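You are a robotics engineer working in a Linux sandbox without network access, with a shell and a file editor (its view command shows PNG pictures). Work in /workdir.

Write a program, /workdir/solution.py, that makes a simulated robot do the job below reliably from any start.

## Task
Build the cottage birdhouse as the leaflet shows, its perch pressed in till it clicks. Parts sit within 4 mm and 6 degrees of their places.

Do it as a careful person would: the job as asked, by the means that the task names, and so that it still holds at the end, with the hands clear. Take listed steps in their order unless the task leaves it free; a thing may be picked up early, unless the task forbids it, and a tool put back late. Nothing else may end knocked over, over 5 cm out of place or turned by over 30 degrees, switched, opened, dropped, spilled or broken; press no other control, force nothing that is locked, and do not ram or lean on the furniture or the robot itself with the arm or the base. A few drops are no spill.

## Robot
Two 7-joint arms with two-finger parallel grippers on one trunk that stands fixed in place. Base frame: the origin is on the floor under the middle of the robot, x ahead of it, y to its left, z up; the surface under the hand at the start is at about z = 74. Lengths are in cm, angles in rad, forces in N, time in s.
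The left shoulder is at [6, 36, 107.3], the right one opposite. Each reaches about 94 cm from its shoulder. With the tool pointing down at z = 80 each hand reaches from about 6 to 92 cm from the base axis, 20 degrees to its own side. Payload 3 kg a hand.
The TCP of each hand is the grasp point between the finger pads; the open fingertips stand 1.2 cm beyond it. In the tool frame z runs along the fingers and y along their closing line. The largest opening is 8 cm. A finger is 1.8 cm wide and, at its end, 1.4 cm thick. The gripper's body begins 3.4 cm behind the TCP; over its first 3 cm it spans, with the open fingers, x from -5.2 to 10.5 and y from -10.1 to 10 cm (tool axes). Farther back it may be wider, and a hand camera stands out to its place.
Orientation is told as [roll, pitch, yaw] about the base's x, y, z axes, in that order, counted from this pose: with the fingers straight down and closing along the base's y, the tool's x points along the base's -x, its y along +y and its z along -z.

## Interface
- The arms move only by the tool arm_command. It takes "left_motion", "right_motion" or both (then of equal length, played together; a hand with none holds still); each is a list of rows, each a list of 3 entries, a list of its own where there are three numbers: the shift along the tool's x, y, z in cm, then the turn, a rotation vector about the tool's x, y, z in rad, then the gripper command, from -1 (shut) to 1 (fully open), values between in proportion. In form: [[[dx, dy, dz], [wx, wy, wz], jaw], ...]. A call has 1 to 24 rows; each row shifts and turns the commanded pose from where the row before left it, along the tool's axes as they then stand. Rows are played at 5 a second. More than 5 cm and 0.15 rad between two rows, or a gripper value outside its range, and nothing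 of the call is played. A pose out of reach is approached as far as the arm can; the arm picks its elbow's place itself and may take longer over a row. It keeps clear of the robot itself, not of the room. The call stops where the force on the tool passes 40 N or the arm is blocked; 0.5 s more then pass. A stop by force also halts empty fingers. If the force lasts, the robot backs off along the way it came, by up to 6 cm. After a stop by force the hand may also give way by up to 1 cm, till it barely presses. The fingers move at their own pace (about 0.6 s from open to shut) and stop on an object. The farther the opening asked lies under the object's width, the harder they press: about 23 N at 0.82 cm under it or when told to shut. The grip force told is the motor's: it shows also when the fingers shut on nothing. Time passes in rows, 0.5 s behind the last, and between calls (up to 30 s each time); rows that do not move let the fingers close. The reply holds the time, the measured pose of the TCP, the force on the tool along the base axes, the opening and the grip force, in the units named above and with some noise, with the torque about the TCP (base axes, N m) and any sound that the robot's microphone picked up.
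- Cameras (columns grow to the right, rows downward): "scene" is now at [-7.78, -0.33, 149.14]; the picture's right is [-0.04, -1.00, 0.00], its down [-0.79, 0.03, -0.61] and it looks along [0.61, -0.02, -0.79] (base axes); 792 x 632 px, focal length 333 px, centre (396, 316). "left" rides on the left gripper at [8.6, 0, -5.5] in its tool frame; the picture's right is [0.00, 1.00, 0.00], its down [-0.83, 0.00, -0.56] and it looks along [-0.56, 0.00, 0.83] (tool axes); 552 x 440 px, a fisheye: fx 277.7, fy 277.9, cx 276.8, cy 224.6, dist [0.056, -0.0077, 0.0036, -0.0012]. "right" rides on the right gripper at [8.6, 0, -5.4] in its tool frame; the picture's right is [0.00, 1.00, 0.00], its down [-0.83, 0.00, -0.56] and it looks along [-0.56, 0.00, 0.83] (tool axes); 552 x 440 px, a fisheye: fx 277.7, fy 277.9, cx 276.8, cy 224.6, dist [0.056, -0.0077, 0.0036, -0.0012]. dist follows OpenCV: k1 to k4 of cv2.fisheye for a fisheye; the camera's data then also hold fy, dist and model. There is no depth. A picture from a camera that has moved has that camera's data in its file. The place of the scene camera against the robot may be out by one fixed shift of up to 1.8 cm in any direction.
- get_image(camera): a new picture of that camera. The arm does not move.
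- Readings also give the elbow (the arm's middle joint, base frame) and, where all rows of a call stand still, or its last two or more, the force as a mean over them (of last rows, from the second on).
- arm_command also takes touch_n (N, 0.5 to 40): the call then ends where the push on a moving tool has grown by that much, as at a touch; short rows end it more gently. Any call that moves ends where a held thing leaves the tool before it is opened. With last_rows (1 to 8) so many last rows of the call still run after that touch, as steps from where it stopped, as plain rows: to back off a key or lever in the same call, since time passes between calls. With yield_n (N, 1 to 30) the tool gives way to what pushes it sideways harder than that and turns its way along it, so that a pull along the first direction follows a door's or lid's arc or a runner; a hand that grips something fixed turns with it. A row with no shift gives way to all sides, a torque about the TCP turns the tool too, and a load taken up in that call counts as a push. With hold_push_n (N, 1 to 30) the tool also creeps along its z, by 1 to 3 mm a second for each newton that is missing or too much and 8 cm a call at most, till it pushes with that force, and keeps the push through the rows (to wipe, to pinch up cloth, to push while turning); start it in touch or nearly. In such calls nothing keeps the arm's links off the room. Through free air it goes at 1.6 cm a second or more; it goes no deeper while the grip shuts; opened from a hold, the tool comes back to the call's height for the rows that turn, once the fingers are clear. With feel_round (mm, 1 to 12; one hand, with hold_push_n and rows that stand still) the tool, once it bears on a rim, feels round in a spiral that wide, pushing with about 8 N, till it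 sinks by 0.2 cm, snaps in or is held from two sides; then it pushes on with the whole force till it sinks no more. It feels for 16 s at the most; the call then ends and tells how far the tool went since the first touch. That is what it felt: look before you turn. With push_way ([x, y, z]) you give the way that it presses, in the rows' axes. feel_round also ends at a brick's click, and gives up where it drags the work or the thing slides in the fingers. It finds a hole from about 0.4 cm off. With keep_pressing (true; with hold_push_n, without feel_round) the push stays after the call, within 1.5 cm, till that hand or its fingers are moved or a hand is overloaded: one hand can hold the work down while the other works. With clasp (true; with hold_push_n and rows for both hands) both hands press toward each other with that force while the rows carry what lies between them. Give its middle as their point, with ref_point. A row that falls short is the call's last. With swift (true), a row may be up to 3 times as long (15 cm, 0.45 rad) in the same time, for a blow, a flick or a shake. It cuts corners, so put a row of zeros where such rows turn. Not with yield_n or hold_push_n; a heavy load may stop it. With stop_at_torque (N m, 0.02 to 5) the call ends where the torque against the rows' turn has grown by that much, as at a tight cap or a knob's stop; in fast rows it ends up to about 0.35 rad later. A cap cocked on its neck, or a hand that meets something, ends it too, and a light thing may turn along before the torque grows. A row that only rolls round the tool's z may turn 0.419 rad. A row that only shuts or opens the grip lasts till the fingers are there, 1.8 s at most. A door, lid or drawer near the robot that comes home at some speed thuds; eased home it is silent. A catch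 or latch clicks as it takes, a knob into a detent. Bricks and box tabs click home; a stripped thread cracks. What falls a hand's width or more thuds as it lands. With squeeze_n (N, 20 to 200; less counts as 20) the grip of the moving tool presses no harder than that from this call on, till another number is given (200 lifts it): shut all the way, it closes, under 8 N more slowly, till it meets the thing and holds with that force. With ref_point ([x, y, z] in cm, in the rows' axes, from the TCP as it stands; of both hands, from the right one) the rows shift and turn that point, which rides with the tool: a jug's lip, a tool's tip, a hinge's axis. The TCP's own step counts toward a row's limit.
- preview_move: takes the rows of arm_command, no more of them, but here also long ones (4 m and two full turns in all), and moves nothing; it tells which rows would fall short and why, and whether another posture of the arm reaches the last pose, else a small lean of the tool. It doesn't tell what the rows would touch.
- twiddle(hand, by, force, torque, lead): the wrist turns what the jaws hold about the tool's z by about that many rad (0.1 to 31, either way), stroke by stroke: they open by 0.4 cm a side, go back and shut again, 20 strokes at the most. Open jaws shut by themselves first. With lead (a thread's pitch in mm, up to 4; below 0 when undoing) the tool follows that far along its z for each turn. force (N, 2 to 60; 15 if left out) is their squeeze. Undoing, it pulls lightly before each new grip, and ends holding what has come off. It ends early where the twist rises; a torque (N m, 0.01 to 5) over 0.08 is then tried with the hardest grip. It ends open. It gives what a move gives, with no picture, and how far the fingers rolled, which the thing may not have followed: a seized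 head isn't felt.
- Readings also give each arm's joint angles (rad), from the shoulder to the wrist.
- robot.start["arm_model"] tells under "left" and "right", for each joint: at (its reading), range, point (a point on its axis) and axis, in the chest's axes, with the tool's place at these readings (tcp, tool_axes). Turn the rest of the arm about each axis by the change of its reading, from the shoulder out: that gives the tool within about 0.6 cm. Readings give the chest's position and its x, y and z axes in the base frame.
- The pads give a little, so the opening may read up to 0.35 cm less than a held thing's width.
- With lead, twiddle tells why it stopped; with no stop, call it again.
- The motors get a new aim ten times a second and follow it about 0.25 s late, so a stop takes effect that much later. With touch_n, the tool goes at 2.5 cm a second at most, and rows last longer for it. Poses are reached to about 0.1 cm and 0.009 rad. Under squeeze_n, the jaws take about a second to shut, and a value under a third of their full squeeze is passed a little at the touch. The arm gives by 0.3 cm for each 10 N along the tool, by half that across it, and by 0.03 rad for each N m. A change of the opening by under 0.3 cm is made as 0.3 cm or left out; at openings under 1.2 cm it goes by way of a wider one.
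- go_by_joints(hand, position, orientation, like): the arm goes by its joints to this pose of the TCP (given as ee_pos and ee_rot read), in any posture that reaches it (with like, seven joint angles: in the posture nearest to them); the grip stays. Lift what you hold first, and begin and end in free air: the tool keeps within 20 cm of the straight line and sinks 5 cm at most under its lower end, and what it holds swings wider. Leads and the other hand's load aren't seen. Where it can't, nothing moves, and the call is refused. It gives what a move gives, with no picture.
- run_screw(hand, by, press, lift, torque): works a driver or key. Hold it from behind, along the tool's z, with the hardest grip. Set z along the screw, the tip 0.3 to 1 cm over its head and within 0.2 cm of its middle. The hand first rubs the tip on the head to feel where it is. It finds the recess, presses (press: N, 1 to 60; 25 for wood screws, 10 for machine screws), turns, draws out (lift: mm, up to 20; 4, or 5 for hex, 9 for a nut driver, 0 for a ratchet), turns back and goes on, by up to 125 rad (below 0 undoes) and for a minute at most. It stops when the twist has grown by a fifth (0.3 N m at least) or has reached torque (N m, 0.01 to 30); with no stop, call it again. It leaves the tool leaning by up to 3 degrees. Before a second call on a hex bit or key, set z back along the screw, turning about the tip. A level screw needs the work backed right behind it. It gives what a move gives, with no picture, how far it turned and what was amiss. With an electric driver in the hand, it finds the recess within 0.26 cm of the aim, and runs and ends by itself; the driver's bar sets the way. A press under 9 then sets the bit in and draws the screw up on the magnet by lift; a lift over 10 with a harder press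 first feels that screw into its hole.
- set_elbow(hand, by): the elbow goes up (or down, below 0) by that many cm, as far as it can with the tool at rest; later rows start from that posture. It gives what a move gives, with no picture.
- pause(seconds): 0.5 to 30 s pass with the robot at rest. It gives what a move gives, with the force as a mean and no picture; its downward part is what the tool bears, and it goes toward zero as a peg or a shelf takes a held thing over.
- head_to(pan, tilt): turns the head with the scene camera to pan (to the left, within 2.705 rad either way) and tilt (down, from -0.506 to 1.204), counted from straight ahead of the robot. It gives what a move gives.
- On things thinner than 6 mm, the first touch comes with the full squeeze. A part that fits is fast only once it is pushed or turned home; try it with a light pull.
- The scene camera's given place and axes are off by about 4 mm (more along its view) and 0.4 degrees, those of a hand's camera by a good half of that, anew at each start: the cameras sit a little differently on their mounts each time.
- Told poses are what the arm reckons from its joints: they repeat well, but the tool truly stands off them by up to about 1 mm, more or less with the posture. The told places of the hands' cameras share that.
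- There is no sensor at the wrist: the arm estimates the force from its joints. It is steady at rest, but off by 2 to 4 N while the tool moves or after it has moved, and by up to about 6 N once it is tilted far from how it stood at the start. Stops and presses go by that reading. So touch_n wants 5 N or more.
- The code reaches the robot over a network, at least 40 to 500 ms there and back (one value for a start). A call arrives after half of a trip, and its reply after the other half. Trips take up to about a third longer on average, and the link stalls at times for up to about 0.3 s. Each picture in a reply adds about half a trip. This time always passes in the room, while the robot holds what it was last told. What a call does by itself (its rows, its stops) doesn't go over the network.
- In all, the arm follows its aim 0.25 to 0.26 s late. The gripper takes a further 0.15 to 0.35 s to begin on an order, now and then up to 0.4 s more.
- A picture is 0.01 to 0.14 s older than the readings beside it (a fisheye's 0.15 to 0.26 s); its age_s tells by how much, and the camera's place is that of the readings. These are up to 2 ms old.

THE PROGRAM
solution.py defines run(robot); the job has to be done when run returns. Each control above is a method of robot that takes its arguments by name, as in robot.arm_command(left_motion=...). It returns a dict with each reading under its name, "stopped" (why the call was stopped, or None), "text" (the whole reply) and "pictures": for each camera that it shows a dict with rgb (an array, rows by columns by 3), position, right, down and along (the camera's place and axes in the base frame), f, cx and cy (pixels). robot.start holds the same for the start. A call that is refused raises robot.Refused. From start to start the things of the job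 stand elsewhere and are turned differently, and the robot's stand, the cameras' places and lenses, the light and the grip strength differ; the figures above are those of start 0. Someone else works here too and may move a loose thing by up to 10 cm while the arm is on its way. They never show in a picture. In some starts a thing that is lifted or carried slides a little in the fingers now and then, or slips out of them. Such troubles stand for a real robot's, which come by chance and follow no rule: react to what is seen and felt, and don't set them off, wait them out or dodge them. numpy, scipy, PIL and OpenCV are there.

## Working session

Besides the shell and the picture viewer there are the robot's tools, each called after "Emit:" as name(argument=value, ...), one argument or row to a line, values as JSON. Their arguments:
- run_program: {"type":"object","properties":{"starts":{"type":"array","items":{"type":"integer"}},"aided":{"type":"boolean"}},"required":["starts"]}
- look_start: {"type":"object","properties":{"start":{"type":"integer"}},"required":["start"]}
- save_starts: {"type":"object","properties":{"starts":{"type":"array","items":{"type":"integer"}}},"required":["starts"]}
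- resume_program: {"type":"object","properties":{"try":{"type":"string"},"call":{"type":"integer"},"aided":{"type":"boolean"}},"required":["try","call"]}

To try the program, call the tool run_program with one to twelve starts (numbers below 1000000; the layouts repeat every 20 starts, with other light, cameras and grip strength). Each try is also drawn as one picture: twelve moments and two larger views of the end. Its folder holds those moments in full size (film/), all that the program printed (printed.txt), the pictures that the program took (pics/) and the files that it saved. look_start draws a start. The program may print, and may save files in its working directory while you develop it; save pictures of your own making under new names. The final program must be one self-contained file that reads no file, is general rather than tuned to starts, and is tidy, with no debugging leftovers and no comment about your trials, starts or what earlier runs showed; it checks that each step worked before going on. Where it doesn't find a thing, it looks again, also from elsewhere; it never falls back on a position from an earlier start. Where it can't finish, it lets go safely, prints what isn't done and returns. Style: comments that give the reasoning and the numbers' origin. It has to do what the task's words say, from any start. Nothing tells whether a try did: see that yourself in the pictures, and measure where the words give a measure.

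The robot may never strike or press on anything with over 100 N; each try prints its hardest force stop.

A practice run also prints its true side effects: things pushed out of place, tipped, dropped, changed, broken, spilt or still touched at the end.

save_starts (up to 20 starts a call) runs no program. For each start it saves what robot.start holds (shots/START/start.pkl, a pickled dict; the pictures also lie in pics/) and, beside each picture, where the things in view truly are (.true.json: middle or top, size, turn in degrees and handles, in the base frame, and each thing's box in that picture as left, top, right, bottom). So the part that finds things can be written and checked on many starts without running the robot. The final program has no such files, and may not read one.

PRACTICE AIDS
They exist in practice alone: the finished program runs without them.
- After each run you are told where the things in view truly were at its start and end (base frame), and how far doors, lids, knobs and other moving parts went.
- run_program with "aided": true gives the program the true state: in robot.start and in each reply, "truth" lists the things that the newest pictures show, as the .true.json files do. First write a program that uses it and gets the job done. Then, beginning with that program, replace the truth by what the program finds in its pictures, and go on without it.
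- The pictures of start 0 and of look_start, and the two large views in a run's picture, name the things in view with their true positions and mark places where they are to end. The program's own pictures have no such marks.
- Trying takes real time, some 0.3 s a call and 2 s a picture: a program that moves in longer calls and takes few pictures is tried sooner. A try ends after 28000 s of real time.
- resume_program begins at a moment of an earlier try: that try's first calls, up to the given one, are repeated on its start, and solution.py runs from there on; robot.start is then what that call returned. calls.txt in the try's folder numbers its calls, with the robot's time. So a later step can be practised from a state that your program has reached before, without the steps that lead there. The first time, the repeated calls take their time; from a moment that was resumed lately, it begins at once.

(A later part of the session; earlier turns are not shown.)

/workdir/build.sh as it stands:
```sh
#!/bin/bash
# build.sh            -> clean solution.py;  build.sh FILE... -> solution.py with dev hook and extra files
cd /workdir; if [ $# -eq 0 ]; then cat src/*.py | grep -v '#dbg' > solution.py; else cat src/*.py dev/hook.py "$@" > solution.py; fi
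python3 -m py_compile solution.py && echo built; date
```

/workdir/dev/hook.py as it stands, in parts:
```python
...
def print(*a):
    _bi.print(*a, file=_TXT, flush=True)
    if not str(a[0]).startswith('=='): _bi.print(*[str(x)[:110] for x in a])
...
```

View /workdir/runs/053_start384/film.png

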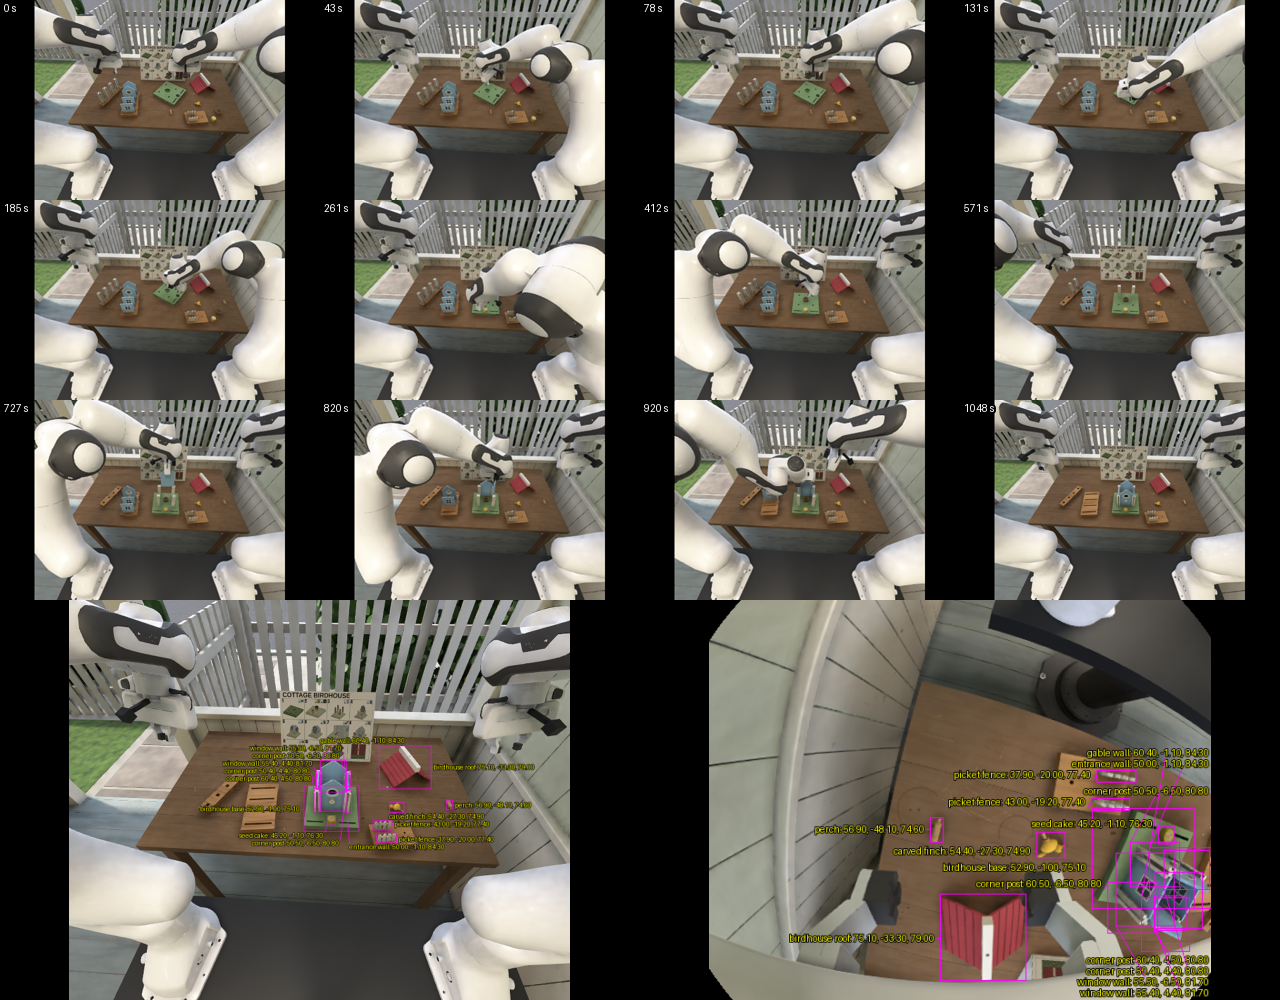

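```bash
cd /workdir && ./build.sh && grep -c "_DBG\|dbg" solution.py; awk 'length>122' solution.py; python3 -c "import ast;ast.parse(open('solution.py').read());print('ok')"; wc solution.py; diff dev/solution_050.py solution.py; cat /tmp/chk.py | head -50
```

```text
built
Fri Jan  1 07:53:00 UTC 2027
0
ok
  2292  16897 128512 solution.py
304a305
>         self.vouched = False                 # whether the other hand's camera has seen how it sits in the fingers
1152a1154
> RECKONED = (0.3, 0.3, 0.2, 0.003, 0.003, 0.01)         # as one arm has found it, it is a little off for the other
1385,1386c1387
<         """Views of a point from those of the stations, given as (yaw, lean, distance), that the hand can get to."""
<         views = []
---
>         """Yields views of a point from those of the stations, given as (yaw, lean, distance), that the hand gets to."""
1392c1393
<                     views.append(arm.look())
---
>                     yield arm.look()
1394d1394
<         return views
1428,1429c1428,1430
<         views = self.circle(arm, self.base.pose[:3, 3].copy(), ((0, 10, 36), (0, 25, 22), (60, 15, 22), (120, 15, 22),
<                                                                 (170, 0, 28), (-60, 15, 22), (-90, -10, 28), (0, 0, 23)))
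---
>         views = list(self.circle(arm, self.base.pose[:3, 3].copy(), (
>             (0, 10, 36), (0, 25, 22), (60, 15, 22), (120, 15, 22),
>             (170, 0, 28), (-60, 15, 22), (-90, -10, 28), (0, 0, 23))))
1645c1646
<         thing.origin = thing.pose
---
>         thing.origin, thing.vouched = thing.pose, False
1793a1795,1814
>     def look_at_face(self, arm, point):
>         """A push that misses turns a wall in the fingers by about 0.03 rad, so that the next would miss by 3 mm more.
>         Its own camera sees it edge-on and can't tell a turn from a slide, so the other hand has a look at its face."""
>         thing, helper, house = arm.load, self.partner(arm), dict.fromkeys(self.riders(self.base), KNOWN)
>         yaws = sorted((80, 55, 30), key=lambda yaw: -abs(np.sin(heading(arm.aim) + helper.sign * yaw * DEG)))
>         thing.vouched = False
>         with contextlib.suppress(Trouble):   # without that view, the pushes go on as well as they can
>             for view in self.circle(helper, point, itertools.product(yaws, (-15, 0), [36])):
>                 view.screens += [(HAND, arm.pose), (fingers(arm.opening), arm.pose)]
>                 seen, pose = self.measure([view], {self.base: RECKONED, **house}, (8, 5, 3, 2))[self.base]
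>                 view.pose = self.base.pose @ inv(pose) @ view.pose
>                 fits = [self.measure([view], {thing: TURNED}, (9, 5, 3, 2))[thing]
>                         for thing.local in [turn(Y, angle) @ thing.seat for angle in (0, 0.08, -0.08)]]
>                 support, local = max(fits, key=lambda fit: fit[0])
>                 if min(seen, support) > 0.6:
>                     thing.seat, thing.vouched = local, True
>                     break
>         thing.local = thing.seat
>         self.park(helper)
> 
1798,1799c1819,1821
<         self.follow_slide(view, thing)
<         for other in also:
---
>         if not thing.vouched:
>             self.follow_slide(view, thing)
>         for other in (thing, *also):
1859a1882,1883
>             if depth > first:
>                 self.look_at_face(arm, carry(self.base.pose @ seat, (0, 0, depth)))
import numpy as np
# end truths as told after run 050: base (x,y,yaw); parts (kind,x,y,z,turn)
R={383:((53.2,-7.1,-90),"cake 45.5 -7.2 76.3 0;post 60.7 -12.5 80.8 -179;post 50.7 -12.6 80.8 180;post 50.6 -1.6 80.8 -179;win 55.7 -12.6 81.7 180;ent 50.2 -7.1 84.3 -89;fen 44.9 -13.2 77.6 91;fen 44.9 -1.2 77.6 90;roof 55.8 -7.1 90 -90;fin 55.7 -6.7 96.4 -89;per 48 -7.2 82.2 -89"),
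384:((53.7,-.9,-89),"plug 56.1 -.8 76.3 0;cake 46.1 -.9 76.3 0;post 61.2 -6.3 80.8 -179;post 61.1 4.7 80.8 180;post 51.2 -6.4 80.8 -179;post 51.1 4.6 80.8 91;win 56.2 -6.3 81.7 180;win 56 4.7 81.7 -179;ent 50.7 -.8 84.3 -89;gab 61.1 -.7 84.3 -89;fen 45.5 -7 77.6 -89;fen 45.3 5 77.6 -90;roof 56.2 -.8 90 -89;fin 56.1 -.4 96.4 -90;per 48.4 -.9 82.2 -89"),
385:((53.1,-.9,-90),"plug 55.6 -.9 76.3 0;cake 45.4 -1 76.3 0;post 60.6 -6.5 80.8 -179;post 60.6 4.6 80.8 178;post 50.6 -6.4 80.8 177;post 50.6 4.5 80.8 -178;win 55.6 -6.4 81.7 180;win 55.6 4.6 81.7 180;ent 50.1 -.9 84.3 -90;gab 60.5 -.9 84.3 -90;fen 44.8 -7 77.6 90;fen 44.8 5 77.6 -90;roof 55.5 -.9 90 90;fin 55.5 -.6 96.4 -89;per 47.9 -1 82.2 -90"),
386:((53,-1,-90),"plug 55.5 -1 76.3 0;cake 45.3 -1 76.3 0;post 60.5 -6.6 80.8 180;post 60.6 4.4 80.8 178;post 50.5 -6.5 80.8 178;post 50.6 4.5 80.8 -91;win 55.5 -6.6 81.7 179;win 55.6 4.5 81.7 179;ent 50.1 -1 84.3 -90;gab 60.5 -1.1 84.3 -90;fen 44.7 -7 77.6 -91;fen 44.7 5 77.6 -90;roof 55.6 -1 90 -91;fin 55.6 -.6 96.4 -91;per 47.8 -.9 82.2 -90"),
387:((55.3,-1,-90),"cake 47.5 -1.1 76.3 0;post 62.8 -6.5 80.8 -178;post 52.8 -6.5 80.8 178;post 52.8 4.5 80.8 -178;win 57.7 -6.5 81.7 179;ent 52.3 -1 84.3 -90;fen 46.9 -7 77.6 90;fen 47 5 77.6 -90;roof 57.9 -1 90 -90;fin 57.8 -.6 96.4 -90;per 50.1 -1 82.2 -90"),
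388:((52.9,-1.1,-90),"plug 55.5 -1 76.3 0;cake 45.2 -1.1 76.3 0;post 60.4 -6.5 80.8 -178;post 60.4 4.5 80.8 179;post 50.4 -6.5 80.8 180;post 50.4 4.5 80.8 -179;win 55.4 -6.6 81.7 180;win 55.4 4.5 81.7 180;ent 49.9 -1.1 84.3 -90;gab 60.4 -1.1 84.3 -90;fen 44.6 -7 77.6 90;fen 44.6 4.9 77.6 90;roof 55.4 -1.1 90 -90;fin 55.4 -.7 96.4 -90;per 47.7 -1.1 82.2 -90"),
389:((53.6,-3,-90),"plug 56.1 -2.9 76.3 0;cake 46 -3 76.3 0;post 61.1 -8.4 80.8 180;post 61 2.6 80.8 180;post 51.1 -8.5 80.8 180;post 51 2.5 80.8 180;win 56 -8.4 81.7 180;win 56 2.5 81.7 180;ent 50.5 -3 84.3 -90;gab 61.1 -2.9 84.3 -90;fen 45.3 -9 77.6 90;fen 45.3 3 77.6 90;roof 56 -3 90 -90;fin 56 -2.5 96.4 -90;per 48.3 -3 82.2 -90"),
390:((55.6,-.8,-90),"plug 58.1 -.8 76.3 0;cake 47.8 -.9 76.3 0;post 53 4.7 80.8 -90;post 53.1 -6.3 80.8 180;post 63 4.7 80.8 180;post 63.1 -6.3 80.8 180;win 58 -6.3 81.7 180;win 57.9 4.7 81.7 180;ent 52.6 -.8 84.3 -89;gab 63.1 -.7 84.3 -90;fen 47.3 -6.9 77.6 90;fen 47.2 5.1 77.6 -90;roof 58.2 -.7 90 90;fin 58.2 -.3 96.4 -89;per 50.3 -.8 82.2 -89"),
391:((53,-5,-90),"plug 55.4 -5 76.3 0;cake 45.3 -5.2 76.3 0;post 60.6 -10.5 80.8 -179;post 60.5 .6 80.8 179;post 50.5 -10.5 80.8 179;post 50.5 .5 80.8 180;win 55.6 -10.5 81.7 180;win 55.5 .5 81.7 180;ent 50 -5 84.3 -90;gab 60.5 -4.9 84.3 -90;fen 44.7 -11.1 77.6 90;fen 44.7 .9 77.6 91;roof 55.4 -4.9 90 -90;fin 55.4 -4.5 96.4 -89;per 47.8 -5 82.2 -90"),
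392:((53.3,3,-90),"plug 55.7 2.9 76.3 0;cake 45.5 2.9 76.3 0;post 50.8 8.5 80.8 -179;post 50.8 -2.5 80.8 179;post 60.8 8.5 80.8 178;post 60.8 -2.5 80.8 -88;win 55.7 -2.5 81.7 179;win 55.7 8.5 81.7 180;ent 50.3 3 84.3 -90;gab 60.8 3 84.3 -90;fen 45 -2.9 77.6 90;fen 45 9 77.6 90;roof 55.9 3 90 90;fin 55.9 3.4 96.4 -90;per 48.1 3 82.2 -90"),
393:((53.2,-3,-90),"plug 55.7 -3 76.3 0;cake 45.5 -3 76.3 0;post 60.7 -8.5 80.8 180;post 60.8 2.5 80.8 178;post 50.7 -8.5 80.8 180;post 50.7 2.5 80.8 180;win 55.7 -8.5 81.7 180;win 55.7 2.5 81.7 180;ent 50.2 -2.9 84.3 -90;gab 60.7 -3 84.3 -90;fen 44.9 -9 77.6 90;fen 44.9 3 77.6 90;roof 55.8 -3 90 89;fin 55.8 -2.6 96.4 -90;per 48 -2.9 82.2 -90"),
394:((53.3,-4.8,-90),"plug 55.8 -4.9 76.3 0;cake 45.6 -4.9 76.3 0;post 60.9 -10.3 80.8 -178;post 60.8 .7 80.8 178;post 50.8 -10.3 80.8 180;post 50.8 .7 80.8 -178;win 55.8 -10.4 81.7 180;win 55.8 .7 81.7 180;ent 50.4 -4.8 84.3 -90;gab 60.9 -4.8 84.3 -90;fen 45.1 -10.9 77.6 91;fen 45 1.1 77.6 90;roof 55.9 -4.8 90 90;fin 56 -4.4 96.4 -90;per 48.1 -4.8 82.2 -90")}
S={'plug':([(0,2.5)],76.3,0,0),'cake':([(0,-7.7)],76.3,0,0),'post':([(x,y) for x in(5.5,-5.5) for y in(7.5,-2.5)],80.8,0,90),
'win':([(5.5,2.5),(-5.5,2.5)],81.7,90,180),'ent':([(0,-3)],84.3,0,360),'gab':([(0,7.5)],84.3,0,180),'fen':([(6,-8.3),(-6,-8.3)],77.6,0,180),
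'roof':([(0,2.5)],90,0,180),'fin':([(-.42,2.5)],96.4,0,360),'per':([(0,-5.25)],82.2,0,360)}
for n,((bx,by,a),s) in R.items():
    c,si=np.cos(np.radians(a)),np.sin(np.radians(a)); D=A=0
    for p in s.split(';'):
        k,x,y,z,t=p.split(); x,y,z,t=map(float,(x,y,z,t)); u=(c*(x-bx)+si*(y-by),-si*(x-bx)+c*(y-by)); P,Z,T,per=S[k]
        D=max(D,min(np.linalg.norm([u[0]-q[0],u[1]-q[1],z-Z]) for q in P))
        if per: A=max(A,abs((t-a-T+per/2)%per-per/2))
    print(n,len(s.split(';')),'parts told; worst %.1f mm %.0f deg'%(10*D,A))
```

```bash
cd /workdir && cp solution.py dev/solution_untested_face_look.py && cp dev/solution_050.py solution.py && cmp solution.py dev/solution_050.py && echo restored
python3 -c "import ast;ast.parse(open('solution.py').read());print('parses')"
echo "debug marks: $(grep -c '_DBG\|dbg' solution.py)"; echo "long lines: $(awk 'length>122' solution.py | wc -l)"
grep -nE "\bopen\(|pickle|np\.load|imread|imwrite|\"truth\"" solution.py
ls; ls -d */05[0-3]* 2>/dev/null
md5sum solution.py; find . -path ./dev -prune -o -name 'solution*.py' -print | grep -E '05[01]' | xargs -r md5sum
```

```text
restored
parses
debug marks: 0
long lines: 0
__pycache__
build.sh
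dev
pics
runs
shots
solution.py
src
start0
view
runs/050_start383
runs/050_start384
runs/050_start385
runs/050_start386
runs/050_start387
runs/050_start388
runs/050_start389
runs/050_start390
runs/050_start391
runs/050_start392
runs/050_start393
runs/050_start394
runs/051_start384
runs/052_start395
runs/052_start396
runs/052_start397
runs/052_start398
runs/052_start399
runs/052_start400
runs/052_start401
runs/052_start402
runs/053_start384
13f11a169a587b71e9f1faa565355885  solution.py
13f11a169a587b71e9f1faa565355885  ./runs/050_start392/solution.py
13f11a169a587b71e9f1faa565355885  ./runs/050_start393/solution.py
13f11a169a587b71e9f1faa565355885  ./runs/050_start384/solution.py
13f11a169a587b71e9f1faa565355885  ./runs/050_start394/solution.py
847bd3f90d387187f9faae0232577b4a  ./runs/051_start384/solution.py
13f11a169a587b71e9f1faa565355885  ./runs/050_start389/solution.py
13f11a169a587b71e9f1faa565355885  ./runs/050_start383/solution.py
13f11a169a587b71e9f1faa565355885  ./runs/050_start387/solution.py
13f11a169a587b71e9f1faa565355885  ./runs/050_start391/solution.py
13f11a169a587b71e9f1faa565355885  ./runs/050_start385/solution.py
13f11a169a587b71e9f1faa565355885  ./runs/050_start386/solution.py
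13f11a169a587b71e9f1faa565355885  ./runs/050_start390/solution.py
13f11a169a587b71e9f1faa565355885  ./runs/050_start388/solution.py
```

```bash
cd /workdir && md5sum solution.py runs/052_start*/solution.py; for d in runs/050_* runs/052_*; do echo "$d: $(tail -n 1 $d/printed.txt)"; done
```

```text
13f11a169a587b71e9f1faa565355885  solution.py
13f11a169a587b71e9f1faa565355885  runs/052_start395/solution.py
13f11a169a587b71e9f1faa565355885  runs/052_start396/solution.py
13f11a169a587b71e9f1faa565355885  runs/052_start397/solution.py
13f11a169a587b71e9f1faa565355885  runs/052_start398/solution.py
13f11a169a587b71e9f1faa565355885  runs/052_start399/solution.py
13f11a169a587b71e9f1faa565355885  runs/052_start400/solution.py
13f11a169a587b71e9f1faa565355885  runs/052_start401/solution.py
13f11a169a587b71e9f1faa565355885  runs/052_start402/solution.py
runs/050_start383: The birdhouse is built.
runs/050_start384: The birdhouse is built.
runs/050_start385: The birdhouse is built.
runs/050_start386: The birdhouse is built.
runs/050_start387: The birdhouse is built.
runs/050_start388: The birdhouse is built.
runs/050_start389: The birdhouse is built.
runs/050_start390: The birdhouse is built.
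runs/050_start391: The birdhouse is built.
runs/050_start392: The birdhouse is built.
runs/050_start393: The birdhouse is built.
runs/050_start394: The birdhouse is built.
runs/052_start395: The birdhouse is built.
runs/052_start396: The birdhouse is built.
runs/052_start397: The birdhouse is built.
runs/052_start398: The birdhouse is built.
runs/052_start399: Not done: window wall 2, entrance wall, perch, picket fence 1, picket fence 2, roof, finch, turn of the finch
runs/052_start400: The birdhouse is built.
runs/052_start401: The birdhouse is built.
runs/052_start402: The birdhouse is built.
```

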